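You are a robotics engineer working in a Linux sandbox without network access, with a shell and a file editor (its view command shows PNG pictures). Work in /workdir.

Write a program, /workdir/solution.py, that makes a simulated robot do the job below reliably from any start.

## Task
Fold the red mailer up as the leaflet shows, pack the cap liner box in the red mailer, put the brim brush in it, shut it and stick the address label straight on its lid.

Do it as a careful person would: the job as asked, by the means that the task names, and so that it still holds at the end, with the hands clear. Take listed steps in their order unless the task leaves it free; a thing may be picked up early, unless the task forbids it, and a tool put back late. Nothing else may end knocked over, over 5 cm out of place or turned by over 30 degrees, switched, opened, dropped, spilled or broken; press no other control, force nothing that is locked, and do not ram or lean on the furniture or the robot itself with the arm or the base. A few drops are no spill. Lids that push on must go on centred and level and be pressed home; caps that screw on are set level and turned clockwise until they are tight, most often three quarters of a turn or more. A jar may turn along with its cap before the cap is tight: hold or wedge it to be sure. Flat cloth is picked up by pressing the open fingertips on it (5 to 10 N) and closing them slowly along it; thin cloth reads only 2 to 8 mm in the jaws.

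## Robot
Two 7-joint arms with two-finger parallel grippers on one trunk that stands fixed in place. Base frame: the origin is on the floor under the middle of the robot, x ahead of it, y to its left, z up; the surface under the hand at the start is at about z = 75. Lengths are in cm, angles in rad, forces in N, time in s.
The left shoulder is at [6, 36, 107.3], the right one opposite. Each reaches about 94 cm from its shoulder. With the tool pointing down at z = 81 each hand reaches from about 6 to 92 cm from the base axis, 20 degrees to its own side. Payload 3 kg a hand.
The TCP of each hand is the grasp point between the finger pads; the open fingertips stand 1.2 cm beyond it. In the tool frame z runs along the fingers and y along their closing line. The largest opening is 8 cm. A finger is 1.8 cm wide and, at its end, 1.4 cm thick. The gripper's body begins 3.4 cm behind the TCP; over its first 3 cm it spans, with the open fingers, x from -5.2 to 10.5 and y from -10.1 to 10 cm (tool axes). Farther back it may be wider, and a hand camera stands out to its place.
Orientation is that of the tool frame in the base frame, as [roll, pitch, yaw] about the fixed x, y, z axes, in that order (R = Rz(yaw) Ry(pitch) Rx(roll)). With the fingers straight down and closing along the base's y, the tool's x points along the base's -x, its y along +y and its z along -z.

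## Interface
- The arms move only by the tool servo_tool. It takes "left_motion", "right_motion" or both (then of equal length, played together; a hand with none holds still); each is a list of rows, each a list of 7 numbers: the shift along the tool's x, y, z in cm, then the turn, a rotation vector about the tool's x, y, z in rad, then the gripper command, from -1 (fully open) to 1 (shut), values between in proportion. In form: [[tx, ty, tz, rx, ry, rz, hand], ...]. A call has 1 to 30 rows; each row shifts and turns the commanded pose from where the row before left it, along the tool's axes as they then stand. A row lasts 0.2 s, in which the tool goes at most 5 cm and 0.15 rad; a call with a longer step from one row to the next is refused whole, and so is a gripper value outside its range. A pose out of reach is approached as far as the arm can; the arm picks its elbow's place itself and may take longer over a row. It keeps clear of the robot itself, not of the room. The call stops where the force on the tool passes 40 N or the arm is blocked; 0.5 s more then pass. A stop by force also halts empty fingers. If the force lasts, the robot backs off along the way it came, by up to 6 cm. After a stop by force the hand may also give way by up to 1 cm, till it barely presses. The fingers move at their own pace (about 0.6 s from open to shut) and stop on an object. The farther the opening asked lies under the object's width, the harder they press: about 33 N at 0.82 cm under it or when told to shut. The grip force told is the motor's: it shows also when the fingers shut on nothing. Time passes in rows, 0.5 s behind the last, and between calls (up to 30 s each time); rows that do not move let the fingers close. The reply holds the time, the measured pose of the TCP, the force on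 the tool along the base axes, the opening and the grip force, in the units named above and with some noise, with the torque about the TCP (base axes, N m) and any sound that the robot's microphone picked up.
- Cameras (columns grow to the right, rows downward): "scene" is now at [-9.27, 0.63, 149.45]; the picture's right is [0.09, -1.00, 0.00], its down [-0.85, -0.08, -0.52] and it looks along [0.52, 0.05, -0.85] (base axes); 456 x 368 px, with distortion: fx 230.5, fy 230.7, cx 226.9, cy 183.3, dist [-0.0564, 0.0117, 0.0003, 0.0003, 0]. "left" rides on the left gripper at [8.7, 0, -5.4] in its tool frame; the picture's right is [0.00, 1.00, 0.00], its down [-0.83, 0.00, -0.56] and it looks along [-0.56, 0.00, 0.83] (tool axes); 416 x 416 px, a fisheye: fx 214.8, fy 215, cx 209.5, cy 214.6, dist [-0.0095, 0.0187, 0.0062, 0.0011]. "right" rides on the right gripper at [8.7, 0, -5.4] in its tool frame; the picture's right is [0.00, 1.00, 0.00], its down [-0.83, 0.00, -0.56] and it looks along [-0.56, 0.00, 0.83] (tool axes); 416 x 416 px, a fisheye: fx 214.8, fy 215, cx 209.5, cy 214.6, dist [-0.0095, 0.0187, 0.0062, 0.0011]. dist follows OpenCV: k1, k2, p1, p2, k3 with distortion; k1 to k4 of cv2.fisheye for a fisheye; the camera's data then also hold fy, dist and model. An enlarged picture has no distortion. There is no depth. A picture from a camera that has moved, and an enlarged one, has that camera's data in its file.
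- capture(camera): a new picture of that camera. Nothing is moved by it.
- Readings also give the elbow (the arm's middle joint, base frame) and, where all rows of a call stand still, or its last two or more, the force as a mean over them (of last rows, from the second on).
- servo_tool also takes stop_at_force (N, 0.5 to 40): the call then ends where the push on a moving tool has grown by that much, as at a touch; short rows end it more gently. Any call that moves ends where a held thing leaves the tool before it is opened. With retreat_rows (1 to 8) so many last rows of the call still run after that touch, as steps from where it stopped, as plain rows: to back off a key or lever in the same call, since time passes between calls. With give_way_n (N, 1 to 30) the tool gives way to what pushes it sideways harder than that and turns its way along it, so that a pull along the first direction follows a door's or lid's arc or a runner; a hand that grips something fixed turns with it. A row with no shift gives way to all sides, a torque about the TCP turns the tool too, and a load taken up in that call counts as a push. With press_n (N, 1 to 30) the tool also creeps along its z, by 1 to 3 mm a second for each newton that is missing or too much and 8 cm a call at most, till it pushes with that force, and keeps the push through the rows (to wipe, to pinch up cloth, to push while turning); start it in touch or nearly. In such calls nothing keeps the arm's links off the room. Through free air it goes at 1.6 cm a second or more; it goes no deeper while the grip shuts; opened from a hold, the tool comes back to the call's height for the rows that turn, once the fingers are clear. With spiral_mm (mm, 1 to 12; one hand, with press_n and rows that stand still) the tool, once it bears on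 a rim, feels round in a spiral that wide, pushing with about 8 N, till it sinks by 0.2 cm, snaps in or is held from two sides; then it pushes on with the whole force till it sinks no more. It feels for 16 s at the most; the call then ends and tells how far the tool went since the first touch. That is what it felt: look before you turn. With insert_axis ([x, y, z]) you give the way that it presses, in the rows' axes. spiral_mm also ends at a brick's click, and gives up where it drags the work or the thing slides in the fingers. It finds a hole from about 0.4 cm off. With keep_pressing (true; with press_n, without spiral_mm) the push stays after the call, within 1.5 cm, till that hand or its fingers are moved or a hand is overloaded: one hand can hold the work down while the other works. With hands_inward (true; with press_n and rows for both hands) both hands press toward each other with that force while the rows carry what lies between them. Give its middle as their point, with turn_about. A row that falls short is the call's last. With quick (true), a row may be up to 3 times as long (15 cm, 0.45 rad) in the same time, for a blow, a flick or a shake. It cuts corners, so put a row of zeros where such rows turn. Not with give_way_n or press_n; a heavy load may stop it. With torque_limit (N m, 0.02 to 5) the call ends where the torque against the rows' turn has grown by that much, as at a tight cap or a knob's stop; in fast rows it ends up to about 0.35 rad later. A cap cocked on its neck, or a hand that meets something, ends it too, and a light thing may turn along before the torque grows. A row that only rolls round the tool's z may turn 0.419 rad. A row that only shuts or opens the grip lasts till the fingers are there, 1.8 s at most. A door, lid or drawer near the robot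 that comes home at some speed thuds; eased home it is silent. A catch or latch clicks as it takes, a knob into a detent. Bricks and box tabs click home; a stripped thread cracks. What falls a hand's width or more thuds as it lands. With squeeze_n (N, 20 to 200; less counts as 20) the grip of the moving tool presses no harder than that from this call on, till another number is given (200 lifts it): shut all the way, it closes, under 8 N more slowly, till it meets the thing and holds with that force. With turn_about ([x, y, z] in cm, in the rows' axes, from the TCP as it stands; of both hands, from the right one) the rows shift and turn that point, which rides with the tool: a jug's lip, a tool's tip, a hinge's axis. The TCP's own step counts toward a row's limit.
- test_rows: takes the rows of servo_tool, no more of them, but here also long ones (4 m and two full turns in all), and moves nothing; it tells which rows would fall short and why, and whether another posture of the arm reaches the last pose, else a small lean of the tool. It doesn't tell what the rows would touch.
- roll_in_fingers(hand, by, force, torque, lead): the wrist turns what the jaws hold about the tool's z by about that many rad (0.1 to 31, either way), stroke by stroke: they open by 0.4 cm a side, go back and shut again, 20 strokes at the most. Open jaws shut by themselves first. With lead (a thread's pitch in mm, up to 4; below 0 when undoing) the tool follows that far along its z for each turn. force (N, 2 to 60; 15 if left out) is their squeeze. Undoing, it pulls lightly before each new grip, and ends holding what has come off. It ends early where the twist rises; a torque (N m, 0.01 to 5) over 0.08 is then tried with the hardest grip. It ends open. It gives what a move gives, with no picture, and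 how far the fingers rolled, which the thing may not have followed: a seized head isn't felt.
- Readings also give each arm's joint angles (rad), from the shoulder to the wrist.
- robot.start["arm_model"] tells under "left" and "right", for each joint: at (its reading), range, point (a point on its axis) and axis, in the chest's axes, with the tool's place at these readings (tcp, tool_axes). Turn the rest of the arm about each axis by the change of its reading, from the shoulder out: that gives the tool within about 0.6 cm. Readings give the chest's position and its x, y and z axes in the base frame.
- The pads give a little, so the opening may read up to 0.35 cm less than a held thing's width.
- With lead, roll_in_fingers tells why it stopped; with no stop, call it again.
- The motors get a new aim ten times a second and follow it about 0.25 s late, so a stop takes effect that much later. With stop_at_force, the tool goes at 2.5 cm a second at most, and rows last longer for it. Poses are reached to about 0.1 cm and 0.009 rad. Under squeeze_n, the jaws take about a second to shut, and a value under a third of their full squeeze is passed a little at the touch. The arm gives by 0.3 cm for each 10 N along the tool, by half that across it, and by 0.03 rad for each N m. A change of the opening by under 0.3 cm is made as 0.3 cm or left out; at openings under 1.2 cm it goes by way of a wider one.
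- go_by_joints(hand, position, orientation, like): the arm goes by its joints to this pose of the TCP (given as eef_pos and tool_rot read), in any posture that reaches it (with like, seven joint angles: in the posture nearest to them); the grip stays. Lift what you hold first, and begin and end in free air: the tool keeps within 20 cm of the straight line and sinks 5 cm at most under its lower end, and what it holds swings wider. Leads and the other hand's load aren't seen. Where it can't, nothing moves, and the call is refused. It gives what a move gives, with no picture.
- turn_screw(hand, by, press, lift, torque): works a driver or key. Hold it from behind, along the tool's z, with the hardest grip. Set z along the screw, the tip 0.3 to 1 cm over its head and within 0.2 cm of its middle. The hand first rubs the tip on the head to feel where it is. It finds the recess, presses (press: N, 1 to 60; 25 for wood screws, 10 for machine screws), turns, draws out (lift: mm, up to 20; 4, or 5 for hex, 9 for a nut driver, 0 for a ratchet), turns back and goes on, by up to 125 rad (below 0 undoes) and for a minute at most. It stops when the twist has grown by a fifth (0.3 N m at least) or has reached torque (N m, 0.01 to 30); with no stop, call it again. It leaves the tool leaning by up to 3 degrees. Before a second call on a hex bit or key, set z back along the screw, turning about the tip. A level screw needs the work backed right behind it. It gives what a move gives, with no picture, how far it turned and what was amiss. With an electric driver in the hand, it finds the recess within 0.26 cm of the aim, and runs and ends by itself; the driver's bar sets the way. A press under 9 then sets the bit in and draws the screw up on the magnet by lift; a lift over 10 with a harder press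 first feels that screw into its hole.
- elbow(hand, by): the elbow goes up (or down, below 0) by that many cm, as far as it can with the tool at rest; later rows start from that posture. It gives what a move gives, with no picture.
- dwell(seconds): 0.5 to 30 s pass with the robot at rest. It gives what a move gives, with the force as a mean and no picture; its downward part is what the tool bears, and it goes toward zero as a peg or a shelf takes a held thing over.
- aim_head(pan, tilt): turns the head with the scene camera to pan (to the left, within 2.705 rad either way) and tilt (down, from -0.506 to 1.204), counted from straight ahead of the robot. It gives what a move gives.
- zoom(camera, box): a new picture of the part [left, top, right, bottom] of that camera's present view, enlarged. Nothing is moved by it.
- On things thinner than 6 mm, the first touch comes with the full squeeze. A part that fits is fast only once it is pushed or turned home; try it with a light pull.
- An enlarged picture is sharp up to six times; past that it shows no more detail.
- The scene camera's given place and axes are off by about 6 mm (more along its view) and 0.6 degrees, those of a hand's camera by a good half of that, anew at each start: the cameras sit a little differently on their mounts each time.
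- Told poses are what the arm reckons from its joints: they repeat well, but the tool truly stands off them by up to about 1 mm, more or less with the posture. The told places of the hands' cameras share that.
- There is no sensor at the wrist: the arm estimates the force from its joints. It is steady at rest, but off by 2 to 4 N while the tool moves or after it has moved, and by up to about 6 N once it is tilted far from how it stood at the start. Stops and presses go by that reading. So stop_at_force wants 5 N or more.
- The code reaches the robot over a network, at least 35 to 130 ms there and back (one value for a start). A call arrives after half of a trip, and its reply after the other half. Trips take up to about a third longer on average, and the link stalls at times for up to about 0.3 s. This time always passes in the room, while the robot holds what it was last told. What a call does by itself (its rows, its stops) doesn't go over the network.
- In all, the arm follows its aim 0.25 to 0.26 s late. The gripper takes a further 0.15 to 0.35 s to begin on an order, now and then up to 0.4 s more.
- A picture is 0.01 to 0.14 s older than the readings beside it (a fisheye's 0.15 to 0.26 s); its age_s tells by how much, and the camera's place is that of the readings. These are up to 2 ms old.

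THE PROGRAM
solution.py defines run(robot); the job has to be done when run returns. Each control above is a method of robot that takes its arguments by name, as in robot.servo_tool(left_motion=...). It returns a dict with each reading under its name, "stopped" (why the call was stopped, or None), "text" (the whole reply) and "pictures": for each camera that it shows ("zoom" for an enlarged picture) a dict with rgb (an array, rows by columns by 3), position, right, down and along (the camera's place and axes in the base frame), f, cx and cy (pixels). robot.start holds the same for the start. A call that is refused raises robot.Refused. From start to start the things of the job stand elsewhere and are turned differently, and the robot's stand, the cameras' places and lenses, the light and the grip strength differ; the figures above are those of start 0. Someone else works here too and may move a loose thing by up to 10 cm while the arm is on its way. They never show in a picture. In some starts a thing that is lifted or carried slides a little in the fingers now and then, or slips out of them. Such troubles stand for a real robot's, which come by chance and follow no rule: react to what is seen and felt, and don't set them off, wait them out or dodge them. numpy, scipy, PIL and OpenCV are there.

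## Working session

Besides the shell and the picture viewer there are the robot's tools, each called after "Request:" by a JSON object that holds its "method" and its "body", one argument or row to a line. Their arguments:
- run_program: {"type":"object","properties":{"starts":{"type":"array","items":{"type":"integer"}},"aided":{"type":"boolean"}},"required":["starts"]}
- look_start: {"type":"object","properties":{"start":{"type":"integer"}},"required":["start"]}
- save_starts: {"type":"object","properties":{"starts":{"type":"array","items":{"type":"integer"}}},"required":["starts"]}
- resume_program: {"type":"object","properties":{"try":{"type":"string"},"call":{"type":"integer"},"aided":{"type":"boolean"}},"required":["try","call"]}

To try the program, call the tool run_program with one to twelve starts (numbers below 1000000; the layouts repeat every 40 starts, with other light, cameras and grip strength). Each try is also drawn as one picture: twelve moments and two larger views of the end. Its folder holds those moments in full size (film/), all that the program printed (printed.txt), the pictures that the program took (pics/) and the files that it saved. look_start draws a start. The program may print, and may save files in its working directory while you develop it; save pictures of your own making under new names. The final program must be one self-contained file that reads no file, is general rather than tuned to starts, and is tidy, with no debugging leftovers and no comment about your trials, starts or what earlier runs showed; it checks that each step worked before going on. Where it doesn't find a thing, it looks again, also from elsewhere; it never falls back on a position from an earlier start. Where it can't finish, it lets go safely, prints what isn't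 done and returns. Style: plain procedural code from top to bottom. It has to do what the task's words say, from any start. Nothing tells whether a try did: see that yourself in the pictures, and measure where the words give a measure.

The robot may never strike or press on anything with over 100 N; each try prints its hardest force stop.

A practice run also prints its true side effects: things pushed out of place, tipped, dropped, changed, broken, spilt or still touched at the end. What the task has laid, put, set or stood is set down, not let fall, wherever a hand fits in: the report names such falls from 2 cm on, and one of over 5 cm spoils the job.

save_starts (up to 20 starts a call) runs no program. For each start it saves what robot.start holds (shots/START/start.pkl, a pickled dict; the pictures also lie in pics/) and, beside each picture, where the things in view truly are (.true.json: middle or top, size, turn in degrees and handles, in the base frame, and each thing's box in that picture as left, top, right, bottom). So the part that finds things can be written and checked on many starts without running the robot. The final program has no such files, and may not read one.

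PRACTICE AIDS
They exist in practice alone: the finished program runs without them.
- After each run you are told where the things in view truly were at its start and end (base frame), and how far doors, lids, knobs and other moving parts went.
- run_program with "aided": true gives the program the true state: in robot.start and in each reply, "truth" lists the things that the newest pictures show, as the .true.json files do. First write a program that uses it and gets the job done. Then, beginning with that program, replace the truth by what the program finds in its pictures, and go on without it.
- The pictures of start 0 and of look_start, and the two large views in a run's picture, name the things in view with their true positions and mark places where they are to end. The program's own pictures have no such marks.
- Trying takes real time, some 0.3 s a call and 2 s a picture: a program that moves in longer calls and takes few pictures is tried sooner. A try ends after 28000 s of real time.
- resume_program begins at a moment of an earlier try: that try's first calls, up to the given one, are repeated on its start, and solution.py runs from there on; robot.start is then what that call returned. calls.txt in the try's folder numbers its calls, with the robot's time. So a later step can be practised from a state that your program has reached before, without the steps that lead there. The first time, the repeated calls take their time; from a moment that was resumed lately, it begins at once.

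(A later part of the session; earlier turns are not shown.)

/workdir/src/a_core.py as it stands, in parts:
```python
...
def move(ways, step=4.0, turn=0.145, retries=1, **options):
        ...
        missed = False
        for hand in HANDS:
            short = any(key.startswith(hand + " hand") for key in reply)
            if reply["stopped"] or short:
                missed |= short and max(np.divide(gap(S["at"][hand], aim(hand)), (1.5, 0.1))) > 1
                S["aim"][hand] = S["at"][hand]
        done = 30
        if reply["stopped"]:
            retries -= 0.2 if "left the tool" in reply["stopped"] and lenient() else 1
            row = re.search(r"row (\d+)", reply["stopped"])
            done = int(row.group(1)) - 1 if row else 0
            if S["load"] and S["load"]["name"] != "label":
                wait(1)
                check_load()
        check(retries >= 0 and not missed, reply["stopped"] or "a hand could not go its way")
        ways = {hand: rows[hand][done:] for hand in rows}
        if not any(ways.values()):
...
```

Request:
{"method": "resume_program", "body": {
  "try": "086_start91",
  "call": 205,
  "aided": true
}}

```text
start 91: the program ran to its end; ended at 596 s after 163 calls; force stops 3, the hardest at 44 N; side effects: none; picture: runs/087_start91/film.png
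truly, at the start (base frame, cm): red mailer middle [62.9, 29.5, 75.1], turned -119.0 degrees; cap liner box middle [68.7, -4.0, 76.6], turned -85.0 degrees; red mailer inside top [63.3, 29.3, 75.3], turned -119.0 degrees; brim brush middle [61.3, -4.7, 76.7], turned -85.0 degrees; address label middle [79.7, -3.1, 83.3], turned -85.0 degrees; red mailer front wall middle [56.0, 33.3, 75.1], turned to 0.0 degrees (shut 90.0, open 0.0); red mailer left front ear middle [61.0, 42.1, 75.1], turned to -0.0 degrees (shut 90.0, open 0.0); red mailer left outer wall middle [68.4, 39.5, 75.1], turned to -0.0 degrees (shut 90.0, open 0.0); red mailer right front ear middle [51.2, 24.3, 75.1], turned to -0.0 degrees (shut 90.0, open 0.0); red mailer left wall top middle [70.0, 42.4, 75.1], turned to -0.0 degrees (shut 90.0, open 0.0); red mailer back wall middle [69.9, 25.6, 75.1], turned to -0.0 degrees (shut 90.0, open 0.0); red mailer right outer wall middle [57.4, 19.5, 75.1], turned to -0.0 degrees (shut 90.0, open 0.0); red mailer left back ear middle [74.6, 34.6, 75.1], turned to 0.0 degrees (shut 90.0, open 0.0); red mailer left inner wall middle [71.6, 45.3, 75.1], turned to -0.0 degrees (shut 90.0, open 0.0); parcel board middle [74.2, -3.5, 75.4], turned -85.0 degrees; red mailer right wall top middle [55.8, 16.5, 75.1], turned to -0.0 degrees (shut 90.0, open 0.0)
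truly, at the end (base frame, cm): red mailer middle [56.5, 30.4, 75.1], turned -89.0 degrees; cap liner box middle [68.7, -4.0, 76.6], turned -85.0 degrees; red mailer inside top [56.9, 30.4, 75.3], turned -89.0 degrees; brim brush middle [61.3, -4.7, 76.7], turned -85.0 degrees; address label middle [79.7, -3.1, 83.3], turned -85.0 degrees; red mailer left lid wing middle [61.6, 39.9, 86.0], turned to -0.6 degrees (shut 90.0, open 0.0); red mailer right lid wing middle [61.8, 21.0, 86.0], turned to 0.8 degrees (shut 90.0, open 0.0); red mailer right inner wall middle [56.8, 13.1, 79.0], turned to 1.2 degrees (shut 90.0, open 0.0); red mailer left wall top middle [56.4, 38.4, 81.3], turned to 86.0 degrees (shut 90.0, open 0.0); red mailer right wall top middle [56.7, 16.1, 77.6], turned to 1.2 degrees (shut 90.0, open 0.0); red mailer tuck flap middle [61.9, 30.5, 93.4], turned to 1.4 degrees (shut 90.0, open 0.0); red mailer right front ear middle [53.9, 22.2, 78.1], turned to 86.1 degrees (shut 90.0, open 0.0); red mailer left outer wall middle [56.4, 38.7, 78.2], turned to 89.5 degrees (shut 90.0, open 0.0); red mailer left inner wall middle [56.4, 38.0, 78.3], turned to 93.3 degrees (shut 90.0, open 0.0); red mailer right outer wall middle [56.7, 19.2, 76.3], turned to 22.5 degrees (shut 90.0, open 0.0); red mailer right back ear middle [59.5, 22.2, 78.1], turned to 83.8 degrees (shut 90.0, open 0.0)
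truly, parts that move: red mailer front wall turns from 90 (shut) to 0 (open) degrees: 0 at the start, 0 to 145.6 on the way, 89.9 at the end; red mailer left front ear turns from 90 (shut) to 0 (open) degrees: -0 at the start, -20.3 to 149.1 on the way, 89.4 at the end; red mailer left outer wall turns from 90 (shut) to 0 (open) degrees: -0 at the start, -0 to 90.4 on the way, 89.5 at the end; red mailer right front ear turns from 90 (shut) to 0 (open) degrees: -0 at the start, -20.3 to 149.3 on the way, 86.1 at the end; red mailer left wall top turns from 90 (shut) to 0 (open) degrees: -0 at the start, -11.3 to 95.4 on the way, 86 at the end; red mailer back wall turns from 90 (shut) to 0 (open) degrees: -0 at the start, -1.4 to 151.5 on the way, 88.3 at the end; red mailer right outer wall turns from 90 (shut) to 0 (open) degrees: -0 at the start, -0.2 to 52.3 on the way, 22.5 at the end; red mailer left back ear turns from 90 (shut) to 0 (open) degrees: 0 at the start, -37.9 to 148.9 on the way, 89.4 at the end
Setback in trying to roll the left wall over its ears: stopped in row 1 (left hand): the held thing left the tool; the commanded pose is now the measured one.
Setback in trying to roll the left wall over its ears: stopped in row 3 (left hand): the force on the tool passed its limit at 44 N (the readings are from after the stop); the commanded pose is now the measured one.
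Setback in trying to roll the left wall over its ears: the left wall has not clicked.
The mailer is folded, packed, shut and labelled.
```

```bash
cd /workdir; sed -n '/resumed/,$p' runs/087_start91/log.txt | cut -c1-220
```

```text
--- resumed
  look #205 q0.89 e[0.2,-0.1]-0 Lt=52(+34) Li=38(+45) 
== roll the left wall over its ears 1 347.3
  look #210 q0.81 e[0.2,-0.0]-1 Lt=52(+33) Li=38(+42) Rf=86(-9) 
[grab] #213 R[5.5,-4.8,4.2] f[-1,-3,3] w0.29 d[0.16,0.07]-0.4 F=90 
  look #217 q0.82 e[0.2,0.0]-0 Lt=52(+33) Li=38(+44) Rf=86(-10) 
[carried] #217 R[5.4,-5.0,4.2] f[-1,-3,4] w0.29 d[0.02,-0.18]0.1 
  look #222 q0.89 e[0.2,0.0]-0 Lt=52(+33) Li=38(+44) Rf=86(-10) 
  look #226 q0.89 e[0.2,0.0]-0 Lt=52(+33) Li=38(+43) Rf=86(-11) 
  STOP 230 stopped in row 5 (left hand): the force on the tool passed its limit at 44 N (the readings are from after the 
  STOP 231 stopped in row 3 (left hand): the force on the tool passed its limit at 44 N (the readings are from after the 
SETBACK #231 stopped in row 3 (left hand): the force on the tool passed its limit at 44 N (the readings move:198 < go:205 < roll_side:1219 < roll_side:1894
[state] #231 L[-7.1,-0.9,4.8] f[-0,-4,7] w6.14 R[5.5,-4.9,4.2] f[-2,-1,2] w0.29 d[0.04,-0.07]0.2 B=84 Lf=88 Lb=86 Lo=72 Lt=13 Li=104 
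  look #244 q0.86 e[0.1,-0.0]0 F=86 Lo=49 Lt=6(+80) Li=58(+26) Rf=86(-10) 
  look #249 q0.87 e[0.2,-0.1]0 Lt=6(+81) Li=58(+35) Rf=86(-9) 
== roll the left wall over its ears 2 415.5
  look #254 q0.81 e[0.1,-0.1]0 Lt=6(+81) Li=58(+39) Rf=86(-11) 
[grab] #257 R[5.5,-4.9,4.2] f[-2,-2,4] w0.29 d[-0.10,-0.02]-0.1 F=90 Lf=86 Lb=84 
  look #261 q0.79 e[0.1,-0.1]-0 Lt=6(+82) Li=58(+38) Rf=86(-11) 
[carried] #261 R[5.5,-5.0,4.2] f[-1,-2,4] w0.29 d[-0.05,-0.14]0.1 
  look #266 q0.84 e[0.1,-0.0]-0 Lt=6(+83) Li=58(+38) Rf=86(-11) 
  look #273 q0.82 e[0.1,-0.1]-0 tuck=10 Lt=6(+83) Li=58(+37) Rf=86(-12) 
[cage] #277 L[-7.2,-1.2,3.2] f[-1,1,2] w2.74 d[0.04,-0.11]0.0 Lf=89 Lb=89 Lo=89 Lt=46 Li=107 
[press] #282 L[-7.9,-1.1,2.0] f[-2,-4,17] w1.24 d[-0.06,-0.11]0.0 Lt=70 
[press] #287 L[-7.9,-1.2,2.0] f[-2,-4,16] w1.22 d[-0.06,-0.11]0.0 
[press] #292 L[-7.9,-1.2,2.0] f[-2,-7,18] w1.24 d[-0.06,-0.11]0.0 
[press] #297 L[-7.9,-1.1,2.0] f[-1,-4,17] w1.21 d[0.04,-0.11]0.0 
  STOP 302 stopped in row 9 (left hand): the force on the tool passed its limit at 40 N (the readings are from after the 
[press] #303 L[-7.9,-1.1,2.0] f[1,-3,17] w1.24 d[0.04,-0.11]0.0 
SETBACK #305 the left wall has not clicked latch_side:1244 < erect_left:1306 < carry_out:1728
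[state] #305 L[-8.0,-1.2,9.0] f[-1,0,-1] w3.46 R[5.6,-5.0,4.2] f[-3,-1,0] w0.29 d[0.04,-0.11]0.0 Lf=86 Lb=84 Lo=51 Lt=31 Li=70 
  look #318 q0.82 e[0.1,0.0]0 F=86 tuck=1 Lt=31(+57) Li=70(+40) Rf=86(-10) 
  look #323 q0.89 e[0.1,-0.0]-0 Lt=31(+52) Rf=86(-9) 
== roll the left wall over its ears 3 533.6
  look #328 q0.78 e[0.1,0.0]-0 Lt=31(+52) Rf=86(-11) 
[grab] #331 R[5.4,-4.9,4.2] f[-1,-3,2] w0.29 d[0.00,-0.05]0.3 F=90 
  look #335 q0.81 e[0.2,0.0]-1 Lt=31(+52) Rf=86(-12) 
[carried] #335 R[5.5,-5.0,4.2] f[-1,-3,3] w0.29 d[0.02,-0.21]0.5 
  look #340 q0.86 e[0.2,0.0]-1 Lt=31(+51) Rf=86(-13) 
  look #344 q0.85 e[0.2,-0.0]-1 Lb=84(+8) Lt=31(+50) Rf=86(-13) 
[cage] #348 L[-7.1,-1.2,3.3] f[-1,-0,2] w2.56 d[0.10,-0.19]0.6 Lf=90 Lb=90 Lo=90 Lt=53 Li=100 
[press] #353 L[-8.0,-1.1,2.0] f[-2,-6,17] w0.94 d[0.00,-0.19]0.6 Lt=73 Li=107 
  >> 354 heard: click
[press] #358 L[-7.9,-1.1,1.8] f[-2,-6,13] w1.28 d[0.00,-0.19]0.6 B=88 Lt=86 Li=93 
[carried] #361 R[5.5,-5.0,4.2] f[-3,-2,5] w0.29 d[-0.01,-0.10]0.0 lid=0 
  look #368 q0.99 e[0.2,-0.1]-0 Rf=86(-13) 
END liner [34.61,11.60,2.50] 4.0
END brush [35.18,4.19,2.60] 4.0
END label [33.90,22.61,8.30] 4.0
END F=90 B=88 lid=0 tuck=1 Lw=-1 Lf=89 Lb=89 Lo=90 Lt=86 Li=93 Rw=1 Rf=86 Rb=84 Ro=22 Rt=1 Ri=1
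```

```bash
cd /workdir; grep -n "roll the left" -A32 runs/086_start91/log.txt | cut -c1-220 | head -90
```

```text
35:== roll the left wall over its ears 0 231.5
36-  look #142 q0.89 e[0.2,-0.1]-0 
37-[grab] #145 R[5.5,-4.9,4.3] f[-1,-1,3] w0.29 d[-0.07,0.03]0.0 F=90 
38-  look #149 q0.97 e[0.1,-0.1]0 
39-[carried] #150 R[5.5,-5.0,4.3] f[-2,-1,4] w0.29 d[-0.11,-0.20]0.0 
40-  look #155 q0.94 e[0.2,-0.1]-0 Rf=86(-8) 
41-[ears] #163 L[-18.5,1.8,5.4] f[-1,-1,1] w7.96 d[-0.08,-0.15]0.4 Lf=85 Lb=84 
42-  look #168 q0.94 e[0.1,-0.1]-0 Rf=86(-9) 
43-[raised] #173 L[-9.3,-1.2,11.1] f[-3,1,1] w5.69 d[-0.09,-0.14]0.5 B=73 Lf=87 Lo=65 Lt=8 Li=7 
44-  look #181 q0.95 e[0.1,-0.1]-0 B=86 tuck=9 Lo=29 Lt=1 Li=1 Rf=86(-10) 
45-[cage] #185 L[-7.3,-1.2,3.3] f[-2,-2,2] w2.54 d[-0.08,-0.12]0.2 Lf=90 Lb=91 Lo=90 Lt=95 Li=56 
46-  STOP 186 stopped in row 4 (left hand): the held thing left the tool; the commanded pose is now the measured one
47-  STOP 187 stopped in row 1 (left hand): the held thing left the tool; the commanded pose is now the measured one
48-SETBACK #187 stopped in row 1 (left hand): the held thing left the tool; the commanded pose is now the  move:198 < go:205 < latch_side:1222 < erect_left:1295
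49-[state] #187 L[-7.7,-1.2,2.5] f[1,-0,1] w2.11 R[5.3,-5.1,4.2] f[-3,-0,-1] w0.29 d[-0.28,-0.22]0.2 Lt=91 Li=72 
50-  look #200 q0.85 e[0.1,0.0]-0 F=86 tuck=1 Lf=85 Lb=84 Lo=50 Lt=52(+34) Li=38(+46) Rf=86(-9) 
51-  look #205 q0.89 e[0.2,-0.1]-0 Lt=52(+33) Li=38(+45) 
52:== roll the left wall over its ears 1 347.3
53-  look #210 q0.78 e[0.2,-0.1]-0 Lt=52(+33) Li=38(+44) 
54-[grab] #213 R[5.5,-4.8,4.2] f[-1,-1,3] w0.29 d[0.05,0.13]0.3 F=90 
55-  look #217 q0.81 e[0.1,0.0]-1 Lt=52(+34) Li=38(+45) Rf=86(-9) 
56-[carried] #217 R[5.6,-5.0,4.2] f[-2,-1,3] w0.29 d[0.04,-0.10]0.7 
57-  look #222 q0.89 e[0.2,0.0]-1 Lt=52(+34) Li=38(+46) Rf=86(-10) 
58-  STOP 223 stopped in row 9 (left hand): the force on the tool passed its limit at 40 N (the readings are from after the 
59-  look #230 q0.88 e[0.2,0.0]0 tuck=10 Lt=52(+33) Li=38(+44) Rf=86(-12) 
60-  STOP 234 stopped in row 7 (left hand): the force on the tool passed its limit at 49 N (the readings are from after the 
61-[cage] #235 L[-7.3,-1.2,3.1] f[-4,2,4] w2.54 d[-0.07,-0.10]-0.1 Lf=90 Lb=90 Lo=90 Lt=56 Li=100 Ro=17 
62-[press] #240 L[-8.0,-1.1,2.0] f[-2,-3,20] w1.24 d[-0.07,-0.10]0.9 Lt=70 Li=107 
63-[press] #245 L[-8.0,-1.2,2.0] f[-2,-4,19] w1.24 d[-0.07,-0.10]0.9 
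64-  STOP 246 stopped in row 5 (left hand): the force on the tool passed its limit at 40 N (the readings are from after the 
65-[press] #251 L[-8.0,-1.1,2.0] f[-1,-2,15] w1.26 d[-0.07,-0.10]-0.1 
66-[press] #256 L[-8.0,-1.1,2.0] f[-3,-2,15] w1.24 d[-0.07,-0.10]-0.1 
67-[press] #261 L[-8.0,-1.1,2.0] f[-2,-2,14] w1.24 d[-0.07,-0.10]0.9 
68-SETBACK #263 the left wall has not clicked latch_side:1234 < erect_left:1295 < carry_out:1698
69-[state] #263 L[-7.9,-1.2,9.0] f[-1,-0,0] w3.47 R[5.4,-5.0,4.2] f[-2,-3,-0] w0.29 d[-0.17,-0.10]0.9 Lf=86 Lb=84 Lo=51 Lt=31 Li=70 
70-  look #276 q0.84 e[0.1,-0.0]-1 F=86 tuck=1 Lt=31(+55) Rf=86(-10) 
71-  look #281 q0.86 e[0.2,-0.1]-1 Lt=31(+53) Rf=86(-9) 
72:== roll the left wall over its ears 2 472.2
73-  look #286 q0.76 e[0.1,-0.1]-1 Lt=31(+54) Li=70(+18) Rf=86(-9) 
74-[grab] #289 R[5.4,-4.9,4.2] f[-2,-3,2] w0.29 d[-0.09,-0.03]-0.2 F=90 B=84 lid=-0 
75-  look #293 q0.78 e[0.2,0.0]-0 Lt=31(+55) Li=70(+21) Rf=86(-10) 
76-[carried] #293 R[5.5,-5.0,4.2] f[-1,-3,2] w0.29 d[0.01,-0.16]0.0 
77-  look #298 q0.81 e[0.1,-0.0]-0 Lt=31(+54) Li=70(+17) Rf=86(-12) 
78-  look #305 q0.80 e[0.2,-0.0]-0 tuck=8 Lt=31(+54) Li=70(+20) Rf=86(-13) 
79-  STOP 309 stopped in row 7 (left hand): the force on the tool passed its limit at 49 N (the readings are from after the 
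80-  STOP 310 stopped in row 4 (left hand): the force on the tool passed its limit at 49 N (the readings are from after the 
81-SETBACK #310 stopped in row 4 (left hand): the force on the tool passed its limit at 49 N (the readings move:198 < go:205 < roll_side:1209 < erect_left:1294
82-[state] #310 L[-8.7,-0.4,5.3] f[-7,2,6] w2.81 R[6.5,-4.8,4.3] f[3,-2,0] w0.29 d[1.09,0.16]-0.8 B=86 Lo=48 Lt=123 Li=-27 
83-  look #323 q0.87 e[0.1,-0.0]0 F=86 tuck=1 Lt=78 Li=2(+92) Rf=86(-11) 
84-  look #328 q0.89 e[0.1,-0.1]-0 Li=2(+95) Rf=86(-9) 
85:== roll the left wall over its ears 3 533.2
86-  look #333 q0.81 e[0.1,-0.1]-0 Li=2(+96) Rf=86(-10) 
87-[grab] #336 R[5.5,-4.8,4.1] f[-0,-3,3] w0.29 d[-0.05,-0.01]0.2 F=90 B=84 Lo=45 
88-  look #340 q0.83 e[0.2,-0.0]-0 Li=2(+95) Rf=86(-11) 
89-[carried] #340 R[5.5,-5.0,4.1] f[-1,-3,3] w0.29 d[-0.01,-0.17]0.3 
90-  look #345 q0.86 e[0.1,-0.0]-0 Li=2(+94) Rf=86(-12) 
91-  look #352 q0.85 e[0.2,-0.0]-0 tuck=10 Li=2(+94) Rf=86(-13) 
92-  STOP 356 stopped in row 7 (left hand): the force on the tool passed its limit at 47 N (the readings are from after the 
93-[cage] #357 L[-7.3,-1.3,3.0] f[-3,1,3] w2.74 d[-0.10,-0.06]0.4 B=87 Lf=90 Lb=90 Lo=90 Lt=74 Li=80 
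94-  >> 362 heard: click
95-[press] #362 L[-8.0,-1.2,1.8] f[-3,-4,15] w1.3 d[-0.10,-0.06]0.4 Lt=92 Li=87 
96-[carried] #365 R[5.3,-5.0,4.1] f[-1,-2,-0] w0.29 d[-0.21,-0.20]0.0 tuck=1 
97-  look #372 q0.97 e[0.1,-0.1]0 Rf=86(-11) 
98-== roll the right wall over its ears 0 589.9
99-  look #377 q0.97 e[0.1,-0.0]-0 
100-[tuck] #379 L[-3.4,5.6,19.0] f[-1,-0,1] w0.29 d[-0.03,0.06]0.0 
101-  look #383 q0.90 e[0.3,0.0]-1 
102-[cage] #387 R[7.1,-1.3,3.4] f[1,-1,5] w2.72 d[-0.07,0.14]0.5 B=90 Rf=90 Rb=90 Ro=90 Rt=99 Ri=49 
103-  >> 390 heard: click
104-[press] #392 R[7.8,-1.2,1.9] f[2,-3,7] w1.3 d[-0.07,0.34]0.5 tuck=-1 Rt=80 Ri=99 
105-  look #398 q0.95 e[0.2,0.0]-1 
106-[wing] #400 L[-3.5,4.9,19.1] f[-4,2,1] w0.29 R[3.8,2.6,12.0] f[3,-6,0] w0.0 d[-0.06,-0.38]1.6 tuck=1 Rw=158 
107-  look #410 q0.98 e[0.1,-0.1]-0 Rw=92 
108-== fold the lid's wings in 0 656.1
109-  look #415 q0.97 e[0.1,-0.0]-0 
110-[tuck] #417 R[3.6,5.0,19.0] f[-1,-1,0] w0.29 d[-0.03,0.04]0.3 tuck=-0 
111-  look #421 q0.98 e[0.1,-0.0]-0 
112-[wing] #423 L[-3.9,2.6,11.9] f[-5,-2,0] w0.0 R[3.7,5.1,19.0] f[1,-1,-1] w0.29 d[0.18,-0.04]0.3 Lw=158 
113-  look #432 q0.99 e[0.2,-0.0]-0 Lw=92 
114-== crease the tuck flap 0 688.5
115-  look #437 q0.98 e[0.0,-0.0]-0 
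116-[hold] #442 R[7.7,0.1,7.2] f[-3,-3,18] w7.0 d[-0.04,-0.03]0.4 Rt=95 Ri=85 
117-  look #447 q0.99 e[0.1,-0.0]-0 
```

```bash
cd /workdir; sed -i 's/ and lenient() else 1/ else 1/' src/a_core.py; grep -n "retries -=" src/a_core.py; cat src/dry.py
```

```text
192:            retries -= 0.2 if "left the tool" in reply["stopped"] else 1
"""kinematic dry run over layouts: reach, arm-arm distance, clearance from the things"""
import sys; sys.path.insert(0,'/workdir/dev')
import geo, pickle, numpy as np
from survey import things
from laytab import LAY
def load(*files):
    g={}; exec(''.join(open('/workdir/src/'+f).read() for f in files),g); return g
class Dry:
    def __init__(s,n,g):
        s.g=g; s.start=pickle.load(open(f'/workdir/shots/{n}/start.pkl','rb')); s.H=g['HANDS']
        s.q={h:np.array(s.start[h+'_joint angles']) for h in s.H}; s.T={h:geo.fk(h,s.q[h])[0] for h in s.H}; s.w={h:8 for h in s.H}; s.t=0; s.rep={}; s.start=s.reply(); s.skip=False
    def reply(s):
        r={'stopped':None,'time':round(s.t,1),'text':'click'}
        for h in s.H:
            r[h+'_eef_pos']=s.T[h][:3,3].tolist(); r[h+'_tool_rot']=geo.Rot.from_matrix(s.T[h][:3,:3]).as_euler('xyz').tolist(); r[h+'_width']=max(s.w[h],0.3); r[h+'_elbow']=[0,0,0]; r[h+'_joint angles']=s.q[h]
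            r[h+'_wrist_force']=[0,0,20 if s.T[h][2,3]<82.4 and abs(s.T[h][2,2])<0.3 else 0]
        return r
    def put(s,kind,val,what):
        f=sys._getframe(); 
        while f.f_code.co_name in ('put','servo_tool','move','go','jaws','travel','park','lift_off','let_go','carry','hold_down','<lambda>'): 
            last=f; f=f.f_back
        k=(f.f_code.co_name+'.'+last.f_code.co_name,kind)
        if k not in s.rep or val<s.rep[k][0]: s.rep[k]=(round(val,1),what,f.f_lineno)
    def servo_tool(s,left_motion=None,right_motion=None,**kw):
        M={'left':left_motion,'right':right_motion}; n=len(left_motion or right_motion); S=s.g['S']
        for i in range(n):
            for h,m in M.items():
                if m:
                    r=m[i]; assert np.linalg.norm(r[:3])<=5 and np.linalg.norm(r[3:6])<=0.15
                    s.T[h]=s.T[h]@geo.pose(r[:3],geo.Rot.from_rotvec(r[3:6]).as_matrix()); s.w[h]=(1-r[6])*4
                    q0=s.q[h]; s.q[h],e=geo.ik_up(h,s.T[h],s.q[h],25); e=e[0]+20*e[1]
                    if e>0.15: s.put('MISS'+h[0].upper(),-e,'q'+''.join(str(j+1) for j,(q,(a,b)) in enumerate(zip(s.q[h],geo.AM[h]['range'])) if min(q-a,b-q)<0.02))
                    if e>0.15:
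                        q,e2=geo.ik(h,s.T[h],None); s.q[h]=q if e2[0]<0.1 else q0
                    elif s.q[h][3]>2.95: s.put('tight'+h[0].upper(),-s.q[h][3]*10,'')
                    elif s.q[h][3]<0.75: s.put('far'+h[0].upper(),s.q[h][3],'')
            s.t+=0.2
            if i%2 and i<n-1: continue
            sp={h:geo.spheres(h,s.q[h],s.w[h]) for h in s.H}
            d=geo.apart(sp['left'],sp['right'])
            if d[0]<(2.5 if d[1]>3 else 0.5): s.put('near',d[0],d[1:])
            for h in s.H:
                if not M[h]: continue
                for name,(F,size) in s.obs.items():
                    if name in ('liner','brush') and (s.g['gap'](S[name],F)[0]>3 or S['load'] or sys._getframe(3).f_code.co_name=='pick'): continue
                    b=sp[h] if name not in ('table','label','board') else sp[h][sp[h][:,4]>0]
                    o=np.abs((b[:,:3]-F[:3,3])@F[:3,:3])-np.array(size)/2; dd=np.linalg.norm(o.clip(0),axis=1)-b[:,3]; k=dd.argmin()
                    if dd[k]<0.6 and not(name in('liner','brush') and dd[k]>-0.8 and s.w[h]<4.6): s.put(h[0].upper()+':'+name,dd[k],int(b[k,4]))
        s.t+=0.6
        return s.reply()
    def dwell(s,seconds): s.t+=seconds; return s.reply()
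def setup(n,patch=None):
    g=load('a_core.py','b_see.py','b_find.py','c_fold.py','d_pack.py'); S=g['S']; D=Dry(n,g); T=things(n); level=g['level']; pose=g['pose']
    for k in ('fmt','log','say','heard','look','hand_view','scene_view','setback','mailer_views'): g[k]=lambda *a,**k:[None]
    g['find']=g['still_there']=lambda *a,**k:True; g['packed']=lambda name,hand: bool(g['overlook'](hand,S['mailer'][:3,3],24))
    lab=[True,True,False]; g['find_label']=lambda *a:lab.pop(0)
    g['bear_down']=lambda h,T,f: g['go'](h,T)
    ck=g['check']; g['check']=lambda c,t: ck(c or 'fingers' in t or 'slipped' in t,t)
    def survey():
        m=T['red mailer']; S['mailer']=level(*m['centre'][:2],m['yaw']); r=LAY[n]; S['edge']=E=55 if n==21 else r[2]; B=level(r[3],r[4],r[5])
        c=g['apply'](B,[[i*7.5,j*16.5,0] for i in (-1,1) for j in (-1,1)])[:,:2]; c=c[np.argsort(-c[:,1])[:2]]; c=c[np.argsort(c[:,0])]
        S['board']=bl=float(max(np.interp([E+1,E+19],c[:,0],c[:,1])))
        for k,name in (('liner','cap liner box'),('brush','brim brush'),('feeder','address label')): t=T[name]; S[k]=level(*t['centre'][:2],t['yaw'],np.mean(t['foot_top_z']) if k=='feeder' else t['foot_top_z'][1])
        S['fold']=dict.fromkeys(g['HINGES'],0); S['size']={k:g['LIES'][k][0][0] for k in ('liner','brush')}
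        D.obs={'table':(pose([E+50,0,74]),(100,300,2)),'board':(B@pose([0,0,.4]),(15,33,.8)),'feeder':(S['feeder']@pose([0,4,-3.75]),(12,11.8,7.5)),'label':(S['feeder'],(6,8.5,.1)),
          'liner':(S['liner']@pose([0,0,-.85]),(10.5,4.5,1.7)),'brush':(S['brush']@pose([0,0,-.9]),(9,3.2,1.8)),'cap':(pose([E+39,bl+63,80.4]),(40,24,10.8)),'leaflet':(pose([E+44,bl+15,75],g['spin']([0,1,0],30))@pose([5,0,15]),(10,44,34))}
    g['survey']=survey
    if patch: patch(g)
    return g,D
def one(n,patch=None):
    g,D=setup(n,patch)
    import os
    st=os.environ.get('ONLY','f,e,w,p,s,l').split(',')
    S=g['S']; S.update(robot=D,at={},force={},width={},elbow={},swivel={},clicks=0,load=None,tipped=False); g['read'](D.start); S.update(aim=dict(S['at']),opening=dict(S['width'])); g['survey']()
    if st[0]!='f':
        S['mailer']=g['spot']('crease' if st[0]=='e' else 'erect'); S['fold'].update(front=85,back=85)
        g['move']({h:[g['parked'](h)] for h in g['HANDS']}); D.rep={}
    if st[0] in 'psl' : S['fold'].update(lid=-55,tuck=52,back=90)
    try:
        for x in st:
            if x=='f':
                for k in range(3): g['view_from_around'](k)
                g['seek']=(lambda f:f)(g['seek']); g['overlook']('right',S['feeder'][:3,3],24)
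                g['crease_walls']()
            if x=='e': g['prepare_right'](); g['erect_left'](); g['erect_right']()
            if x=='w': g['fold_left_wing'](); g['bend_lid_back']()
            if x=='p':
                D.obs['lid']=(S['mailer']@g['pose']([0,10.5,11.5]),(14.7,5.2,11.6)); D.obs['box']=(S['mailer']@g['pose']([0,0,2.2]),(16.6,9.8,.1))
                g['pack']('liner'); g['pack']('brush'); del D.obs['lid'],D.obs['box']
            if x=='s': g['shut_lid']()
            if x=='l': g['take_label'](); g['stick_label']()
    except g['Setback'] as e: D.rep['end','setback']=(0,str(e),0)
    return f"{n} E{g['S']['edge']:.0f} bl{g['S']['board']:.0f} t{D.t:.0f}: "+' | '.join(f"{k[0]} {k[1]} {v[0]} {v[1]}" for k,v in D.rep.items())
if __name__=='__main__':
    from multiprocessing import Pool
    import collections
    d=collections.defaultdict(list)
    for l in Pool(2).imap(one,[int(a) for a in sys.argv[1:]] or range(40)):
        n=l.split()[0]
        for it in l.split(': ',1)[1].strip().split(' | '):
            p=it.split(' ',3)
            if len(p)>=3: d[p[0].split('.')[0],p[1]].append((float(p[2]),n,p[3] if len(p)>3 else ''))
    for k,v in d.items():
        v.sort(); seen=[]; v=[x for x in v if x[1] not in seen and not seen.append(x[1])]
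        print(*k,len(v),' '.join(f"{n}:{x}{w if i==0 else ''}" for i,(x,n,w) in enumerate(v[:7])))
```

```bash
cd /workdir; cat src/b_see.py
```

```text
# ---------------------------------------------------------------- cameras

def project(view, points):
    """The pixels at which a view shows points of the base frame."""
    local = (points - view["frame"][:3, 3]) @ view["frame"][:3, :3]
    if view["fisheye"] is None:
        scale = 1 / np.maximum(local[..., 2], 1)
    else:
        radial = np.hypot(local[..., 0], local[..., 1]) + 1e-9
        angle = np.minimum(np.arctan2(radial, local[..., 2]), 1.6)
        scale = angle * np.polyval([*view["fisheye"][::-1], 1], angle ** 2) / radial
    return local[..., :2] * scale[..., None] * view["focal"] + view["centre"]


def sample(image, pixels, outside=0):
    flat = pixels.reshape(-1, 2).astype(np.float32)
    padded = np.resize(flat, (len(flat) // 1000 + 1, 1000, 2))
    values = cv2.remap(image, padded, None, cv2.INTER_LINEAR, borderValue=(outside,) * 3)
    return values.reshape(-1, *image.shape[2:])[:len(flat)].reshape(pixels.shape[:-1] + image.shape[2:])


def robot_balls(hand, own_camera):
    """Centres and radii of balls that cover an arm, or just the fingers for its own camera."""
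    half = S["width"][hand] / 2
    balls = [(0, s * (half + y), z, r) for s in (-1, 1) for y, z, r in
             ((0.7, 0.6, 1.2), (0.8, -0.6, 1.3), (1.4, -1.6, 1.5), (1.6, -3, 1.6))]
    if not own_camera:
        balls += [(0, y, z, 3.2) for y in np.linspace(-8, 8, 7) for z in (-5.8, -9)]
        balls += [(9.4, 0, -6.5, 3.4), (5, 0, -8, 3), (-3.5, 0, -7, 3), (0, 0, -14, 6.5), (0, 0, -19.5, 8)]
    balls = np.array(balls)
    centres, radii = apply(S["at"][hand], balls[:, :3]), balls[:, 3]
    if not own_camera:
        wrist, elbow = apply(S["at"][hand], [0, 0, -25]), S["elbow"][hand]
        links = [np.linspace(wrist, elbow, 10), np.linspace(elbow, [*SHOULDER[hand], 107], 7)]
        centres, radii = np.vstack([centres, *links]), np.r_[radii, [9.5] * 17]
    return centres, radii


def prepare(camera, picture):
    """A view: a picture with its corrected camera, its red parts and the parts that the robot hides."""
    frame = pose(picture["position"], np.column_stack([picture[k] for k in ("right", "down", "along")]))
    rgb = cv2.GaussianBlur(picture["rgb"].astype(np.float32), (0, 0), 0.7)
    view = dict(camera=camera, frame=frame @ S["correction"][camera], rgb=rgb, fisheye=picture.get("dist") if camera in HANDS else None,
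                focal=np.array([picture["f"], picture.get("fy", picture["f"])]), centre=np.array([picture["cx"], picture["cy"]]))
    r, g, b = cv2.split(cv2.GaussianBlur(rgb, (0, 0), 0.7))
    view["red"] = np.float32(r > 0.92 * (g + b) + 3)
    view["redness"] = rgb[..., 0] - 1.25 * rgb[..., 1]
    blind = np.zeros(rgb.shape[:2], np.float32)
    if camera in HANDS:
        rows, columns = np.indices(blind.shape)
        blind[(np.hypot(columns - picture["cx"], rows - picture["cy"]) > 1.08 * picture["f"])
              | (rows > picture["cy"] + 0.6 * picture["f"])] = 1
    for hand in HANDS:
        centres, radii = robot_balls(hand, hand == camera)
        local = apply(np.linalg.inv(view["frame"]), centres)
        reach = local[:, 2] if camera == "scene" else np.linalg.norm(local, axis=1)
        for pixel, radius, distance in zip(project(view, centres)[local[:, 2] > 2], radii[local[:, 2] > 2], reach[local[:, 2] > 2]):
            cv2.circle(blind, tuple(map(int, pixel)), int(1.05 * picture["f"] * radius / distance), 1, -1)
    view["blind"] = blind
    return view


# ---------------------------------------------------------------- the mailer's shape

def oblong(x0, x1, y0, y1):
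    return [(x0, y0), (x1, y0), (x1, y1), (x0, y1)]


def blank_panels():
    """name: (parent, a point on its hinge, the hinge's direction, outline), all in the flat blank."""
    tuck = [(6.8, 20.46), (6.8, 24.3), (6.2, 25.6), (4.8, 26.1)]
    panels = {
        "base": (None, (0, 0), (1, 0), oblong(-8.32, 8.32, -4.9, 4.9)),
        "front": ("base", (0, -4.9), (-1, 0), oblong(-8.15, 8.15, -11, -4.9)),
        "back": ("base", (0, 4.9), (1, 0), oblong(-8.15, 8.15, 4.9, 11)),
        "lid": ("back", (0, 11), (1, 0), oblong(-7.35, 7.35, 11, 20.46)),
        "tuck": ("lid", (0, 20.46), (1, 0), tuck + [(-x, y) for x, y in tuck[::-1]]),
    }
    ear = [(8, 5.25), (12.2, 5.25), (12.55, 5.6), (12.55, 9.3), (10.1, 10.75), (8, 10.85)]
    wing = [(7.2, 11.3), (8.6, 11.75), (10.1, 12.8), (11.4, 14), (12.5, 15.4), (12.5, 18.1), (7.2, 19.9)]
    for side, s in SIGN.items():
        for name, parent, outline in (
                ("front ear", "front", [(x, -y) for x, y in ear]), ("back ear", "back", ear), ("wing", "lid", wing),
                ("outer", "base", oblong(8.32, 14.43, -5.07, 5.07)), ("top", side + " outer", oblong(14.43, 15.1, -4.65, 4.65)),
                ("inner", side + " top", [(15.1, -4.62), (21.1, -4.35), (21.1, 4.35), (15.1, 4.62)])):
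            panels[f"{side} {name}"] = (parent, (s * outline[0][0], 0), (0, -s), [(s * x, y) for x, y in outline])
    return panels


def rim(outline):
    """Points along an outline, anticlockwise, and its direction at each of them."""
    corners = np.array(outline, float)
    if cv2.contourArea(np.float32(corners), True) < 0:
        corners = corners[::-1]
    points, directions = [], []
    for a, b in zip(corners, np.roll(corners, -1, 0)):
        count = int(np.linalg.norm(b - a) / 0.6) + 1
        points += [(*(a + (b - a) * k / count), 0) for k in range(count)]
        directions += [(*unit(b - a), 0)] * count
    return np.array(points), np.array(directions)


PANELS = blank_panels()
HINGES = list(PANELS)[1:]
RIMS = {name: rim(panel[3]) for name, panel in PANELS.items()}
CARD = 0.3


def tipping(angle):
    """Turns the base up about the hinge of the back wall."""
    return pose([0, 4.9, CARD / 2], spin([1, 0, 0], -angle)) @ pose([0, -4.9, -CARD / 2])


def panel_frames(mailer, fold):
    """For each panel, the pose that takes it from the flat blank to where it is."""
    frames = {"base": mailer @ tipping(fold["back"]) if S["tipped"] else mailer}
    for name in HINGES:
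        parent, point, axis, _ = PANELS[name]
        turn, point = cv2.Rodrigues(np.radians(fold[name]) * np.array([*axis, 0.0]))[0], np.array([*point, CARD / 2])
        frames[name] = frames[parent] @ pose(point - turn @ point, turn)
    return frames


def faces(view, frames):
    """For each panel, the rim of the face that a view sees, and which face that is (1: the inner one)."""
    for name, T in frames.items():
        side = 1 if (view["frame"][:3, 3] - T[:3, 3]) @ T[:3, 2] > CARD / 2 else -1
        yield name, apply(T, RIMS[name][0] + [0, 0, CARD * (side > 0)]), side


def silhouette(view, rims):
    drawn = np.zeros(view["red"].shape, np.uint8)
    pixels = np.int32(16 * project(view, np.vstack(rims)).clip(-2000, 2000))
    for polygon in np.split(pixels, np.cumsum([len(points) for points in rims])[:-1]):
        cv2.fillPoly(drawn, [polygon], 1, shift=4)
    return drawn


# ---------------------------------------------------------------- fitting the shape to the pictures

def unpack(state):
    """The mailer's pose and folds from a vector of x, y, yaw and the hinges' angles."""
    return level(*state[:3]), dict(zip(HINGES, state[3:]))


def mismatch(views, state):
    """The area (cm2, as a mean over the views) where the drawn mailer and the red in the pictures differ."""
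    frames, area = panel_frames(*unpack(state)), 0
    for view in views:
        drawn = silhouette(view, [points for _, points, _ in faces(view, frames)])
        area += (view["stake"] + np.vdot(drawn, view["cost"])) / len(views)
    return area


def search_pose(views, state, reach, turn):
    """The pose within reach (cm) and turn (degrees) at which the mailer covers the red best."""
    inside = []
    for name, T in panel_frames(np.eye(4), unpack(state)[1]).items():
        corners = RIMS[name][0][::max(len(RIMS[name][0]) // 5, 1)]
        inside += [] if name.endswith("top") else list(apply(T, 0.8 * corners + 0.2 * corners.mean(0)))
    steps = np.arange(-reach, reach + 0.1, 1.5)
    places = np.array([(state[0] + x, state[1] + y, TABLE) for x in steps for y in steps])
    reds = [np.where(view["blind"] > 0, np.float32(0.6), view["red"]) for view in views]
    trials = []
    for yaw in state[2] + np.arange(-turn, turn + 1, 8):
        points = places[:, None] + np.array(inside) @ spin([0, 0, 1], yaw).T
        score = sum(sample(red, project(view, points), 0.6).mean(1) for view, red in zip(views, reds))
        trials += [np.r_[places[k, :2], yaw, state[3:]] for k in np.argsort(-score)[:4]]
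    return min(trials, key=lambda trial: mismatch(views, trial))


def misfit(views, state, expected):
    return mismatch(views, state) + 0.04 * np.abs(state - expected)[3:].sum()


def descend(views, state, expected):
    """Changes the pose and the folds one by one for as long as that makes the drawing more like the pictures."""
    sizes = np.array([1.2, 1.2, 5] + [6 if name in ("back", "lid") else 0 if name.endswith("top") else 16 for name in HINGES])
    least = misfit(views, state, expected)
    for scale in (1, 1, 0.5, 0.5, 0.25):
        for k in np.flatnonzero(sizes):
            for step in (scale * sizes[k], -scale * sizes[k]):
                moved = False
                while (lower := misfit(views, trial := state + step * np.eye(len(state))[k], expected)) < least - 0.05:
                    state, least, moved = trial, lower, True
                if moved:
                    break
    return state


def search_folds(views, state, expected):
    """Tries the folds over their whole range, group by group."""
    groups = [(("back", "lid", "tuck"), [(back, lid, tuck) for back in (0, 20, 40, 60, 75, 90)
                                         for lid in (range(-60, 91, 15) if back > 70 else [0]) for tuck in (0, 55, 88)]),
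              (("front",), [(angle,) for angle in range(0, 91, 15)])]
    for side in HANDS:
        groups += [([f"{side} {part}" for part in ("outer", "top", "inner")],
                    [(outer, bend, bend) for outer in range(0, 91, 15) for bend in range(0, 91, 15)])]
        groups += [([f"{side} {part}"], [(angle,) for angle in range(-15, 91, 15)]) for part in ("front ear", "back ear", "wing")]
    for names, choices in groups * 2:
        trials = np.tile(state, (len(choices) + 1, 1))
        trials[1:, [3 + HINGES.index(name) for name in names]] = choices
        state = min(trials, key=lambda trial: misfit(views, trial, expected))
    return state


def outline_points(view, frames, reach):
    """Points on the drawn mailer's outline, their panels, and the way out of the outline in the picture."""
    seen = list(faces(view, frames))
    drawn = silhouette(view, [points for _, points, _ in seen]).astype(np.float32)
    points = np.vstack([points for _, points, _ in seen])
    along = np.vstack([side * RIMS[name][1] @ frames[name][:3, :3].T for name, _, side in seen])
    points = points + 0.2 * np.vstack([RIMS[name][1] @ frames[name][:3, :3].T for name, _, _ in seen])
    owners = np.repeat(np.arange(len(seen)), [len(rim_points) for _, rim_points, _ in seen])
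    pixels = project(view, points)
    tangent = project(view, points + 0.05 * along) - pixels
    length = np.linalg.norm(tangent, axis=1)
    out = tangent[:, ::-1] * [-1, 1] / (length[:, None] + 1e-9)
    keep = (length > 0.05) & (sample(drawn, pixels - 2.5 * out) > 0.9)
    for offset in (1.8, 3.5):
        keep &= sample(drawn, pixels + offset * out) < 0.1
    for offset in (-reach, 0, reach):
        keep &= sample(view["blind"], pixels + offset * out, 1) < 0.5
    return points[keep], owners[keep], pixels[keep], out[keep]


def edge_offsets(view, pixels, out, reach):
    """How far out from each pixel the red ends (NaN where it does not)."""
    offsets = np.arange(-reach - 2, reach + 2.1, 0.5)
    line = pixels[:, None] + offsets[:, None] * out[:, None]
    aside = out[:, None, ::-1] * [-1, 1]
    redness = sum(sample(view["redness"], line + k * aside) for k in (-1, 0, 1)) / 3
    red = sample(view["red"], line)
    fall = redness[:, 3:-5] - redness[:, 5:-3]
    worth = fall * (red[:, :-8] > 0.5) * (red[:, 8:] < 0.5) / (1 + (offsets[4:-4] / reach) ** 2)
    rows, best = np.arange(len(pixels)), worth.argmax(1).clip(1, fall.shape[1] - 2)
    before, peak, after = (fall[rows, best + k] for k in (-1, 0, 1))
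    nudge = (0.25 * (after - before) / np.maximum(2 * peak - before - after, 1e-3)).clip(-0.5, 0.5)
    return np.where(worth[rows, best] > 3, offsets[4:-4][best] + nudge, np.nan)


def carried_by():
    """Row: a panel. Column: a hinge. By how much that hinge turns that panel."""
    moved = np.zeros((len(PANELS), len(HINGES)))
    for row, name in enumerate(PANELS):
        while name != "base":
            moved[row, HINGES.index(name)], name = 1, PANELS[name][0]
    moved[:, HINGES.index("back")] -= S["tipped"]
    return moved


def fit_edges(views, state, expected, calibrate=False):
    """Fits the mailer's outline to the edges of the red. With calibrate, the cameras' mounts are fitted too.

    Returns the state and the share of the outline that was found where it is drawn.
    """
    cameras, count, moved = list(S["correction"]), len(state), carried_by()
    hinge_spread = [1.0 if calibrate else 4 if name.endswith("top") else 10 for name in HINGES]
    mount_spread = [(0.6 if camera == "scene" else 0.35) if calibrate else 0.04 for camera in cameras for _ in range(6)]
    spread = np.r_[3, 3, 10, hinge_spread, mount_spread, [0.4] * len(views)]
    values = np.r_[state, np.zeros(len(spread) - count)]
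    prior = np.r_[state[:3], expected[3:], values[count:]]
    for reach in (12, 12, 8, 8, 5, 3, 3, 3) if calibrate else (7, 5, 4, 3, 3):
        frames = panel_frames(*unpack(values[:count]))
        pivots = np.array([apply(frames[name], [*PANELS[name][1], CARD / 2]) for name in HINGES])
        axes = np.array([frames[name][:3, :2] @ PANELS[name][2] for name in HINGES])
        mounts = [pose(m[:3], cv2.Rodrigues(np.radians(m[3:]))[0]) for m in values[count:count + 18].reshape(3, 6)]
        slopes, misses = [], []
        for k, view in enumerate(views):
            c = cameras.index(view["camera"])
            view = dict(view, frame=view["frame"] @ mounts[c])
            points, owners, pixels, out = outline_points(view, frames, reach)
            pull = np.stack([((project(view, points + 0.01 * axis) - pixels) * out).sum(1) / 0.01 for axis in np.eye(3)], 1)
            slope = np.zeros((len(points), len(values)))
            slope[:, :2], slope[:, 2] = pull[:, :2], np.radians(np.cross(points - frames["base"][:3, 3], pull)[:, 2])
            slope[:, 3:count] = np.radians((np.cross(points[:, None] - pivots, pull[:, None]) * axes).sum(2)) * moved[owners]
            lever = np.radians(np.cross(points - view["frame"][:3, 3], pull))
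            slope[:, count + 6 * c:count + 6 * c + 6] = -np.hstack([pull @ view["frame"][:3, :3], lever @ view["frame"][:3, :3]])
            slope[:, count + 18 + k] = 1
            noise = np.hypot(0.6, 0.1 * np.linalg.norm(pull, axis=1))
            slopes.append(slope / noise[:, None])
            misses.append((edge_offsets(view, pixels, out, reach) - values[count + 18 + k]) / noise)
        slope, miss = np.vstack(slopes), np.concatenate(misses)
        weight = np.nan_to_num(0.3 / (1 + (miss / (reach / 3)) ** 2))
        normal = (slope.T * weight) @ slope + np.diag(spread ** -2.0)
        values += np.linalg.solve(normal, slope.T @ (weight * np.nan_to_num(miss)) + (prior - values) / spread ** 2)
    if calibrate:
        for camera, mount in zip(cameras, mounts):
            S["correction"][camera] = S["correction"][camera] @ mount
    S["fit"] = values[count:], len(miss)  #dev
    return values[:count], (np.abs(miss) < 2).sum() / max(len(miss), 120)


def weigh_pixels(views, state):
    """Notes in each view what a pixel that is wrongly drawn or left out counts for."""
    middle = apply(level(*state[:3]), [0, 3, 4])
    for view in views:
        area = (max(np.linalg.norm(view["frame"][:3, 3] - middle), 12) / view["focal"][0]) ** 2 * (1 - view["blind"])
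        view["stake"] = (area * view["red"]).sum()
        view["cost"] = (area * np.where(view["red"] > 0, -1, 0.7)).astype(np.float32)


def best_fit(views, starts, expected):
    fits = [fit_edges(views, start, expected) for start in starts]
    return min(fits, key=lambda fit: misfit(views, fit[0], expected) - 30 * fit[1])


# ---------------------------------------------------------------- looking at the mailer

def hand_view(hand):
    return prepare(hand, S["robot"].capture(camera=hand)["pictures"][hand])


def scene_view(middle, radius):
    """An enlarged view from the head of what lies within radius of middle."""
    whole = S["scene"]
    size = np.array(whole["red"].shape[::-1])
    half = min(whole["focal"][0] * radius / np.linalg.norm(whole["frame"][:3, 3] - middle), size.min() / 2)
    centre = project(whole, np.asarray(middle, float)).clip(half, size - half)
    box = [int(v) for v in (*(centre - half), *(centre + half))]
    return prepare("scene", S["robot"].zoom(camera="scene", box=box)["pictures"]["zoom"])


def mailer_views():
    wait(0.5)
    return [*map(hand_view, HANDS), scene_view(apply(S["mailer"], [0, 5, 3]), 28)]


def believed():
    return np.r_[S["mailer"][:2, 3], yaw_of(S["mailer"]), [min(S["fold"][name], 93) for name in HINGES]]


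def look():
    """Finds the mailer and its folds anew, near where they are thought to be. Returns the views."""
    views, expected = mailer_views(), believed()
    weigh_pixels(views, expected)
    state, share = best_fit(views, [expected, descend(views, expected, expected)], expected)
    if share < 0.78:
        found = search_pose(views, expected, 13.5, 32)
        state, share = best_fit(views, [state, descend(views, found, expected)], expected)
    seen(views, state, share)  #dev
    check(share > 0.65, "the mailer is not seen as it was expected")
    S["mailer"], S["fold"] = unpack(state)
    return views


def folded(ranges):
    return all(low < S["fold"][name] < high for name, (low, high) in ranges.items())


def moved_from(before, now, distance, turn):
    return gap(before, now)[0] > distance or gap(before, now)[1] > np.radians(turn)


def look_before_touching():
    before = S["mailer"]
    look()
    check(not moved_from(before, S["mailer"], 1.0, 5), "the mailer has been moved")


def view_from_around(number):
    """Takes both hands to one of three pairs of viewpoints about the mailer, and looks."""
    ahead, aside, height, yaw = ((-10, 17, 30, 0), (-3, 20, 22, 45), (0, 22, 26, 90))[number]
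    middle = apply(S["mailer"], [0, 3, 0])
    height = max(height, 33 * (S["fold"]["back"] > 20))
    move({hand: [(within_reach(hand, tool(middle + [ahead, -SIGN[hand] * aside, height], DOWN,
                                          spin([0, 0, 1], SIGN[hand] * yaw) @ [0, 1, 0], np.eye(4))), 8)] for hand in HANDS})
    return mailer_views()


def search_mailer(views):
    """The best fit of the mailer in any pose and state, and the share of its outline that was found."""
    expected = believed()
    weigh_pixels(views, expected)
    starts = [expected, search_pose(views, expected, 13.5, 32), search_pose(views, expected, 24, 180)]
    starts = [descend(views, search_folds(views, descend(views, start, expected), expected), expected) for start in starts]
    state = min(starts, key=lambda start: misfit(views, start, expected))
    return fit_edges(views, state, state)


def find_mailer():
    """Searches for the mailer from one pair of viewpoints after another. It may have tipped onto its lid."""
    for number in (2, 1, 0):
        views = view_from_around(number)
        for tipped in (False, True):
            S["tipped"] = tipped
            state, share = search_mailer(views)
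            seen(views, state, share)  #dev
            if share > 0.75:
                S["mailer"], S["fold"] = unpack(state)
                return
    raise Unfinished("the mailer cannot be made out")
```

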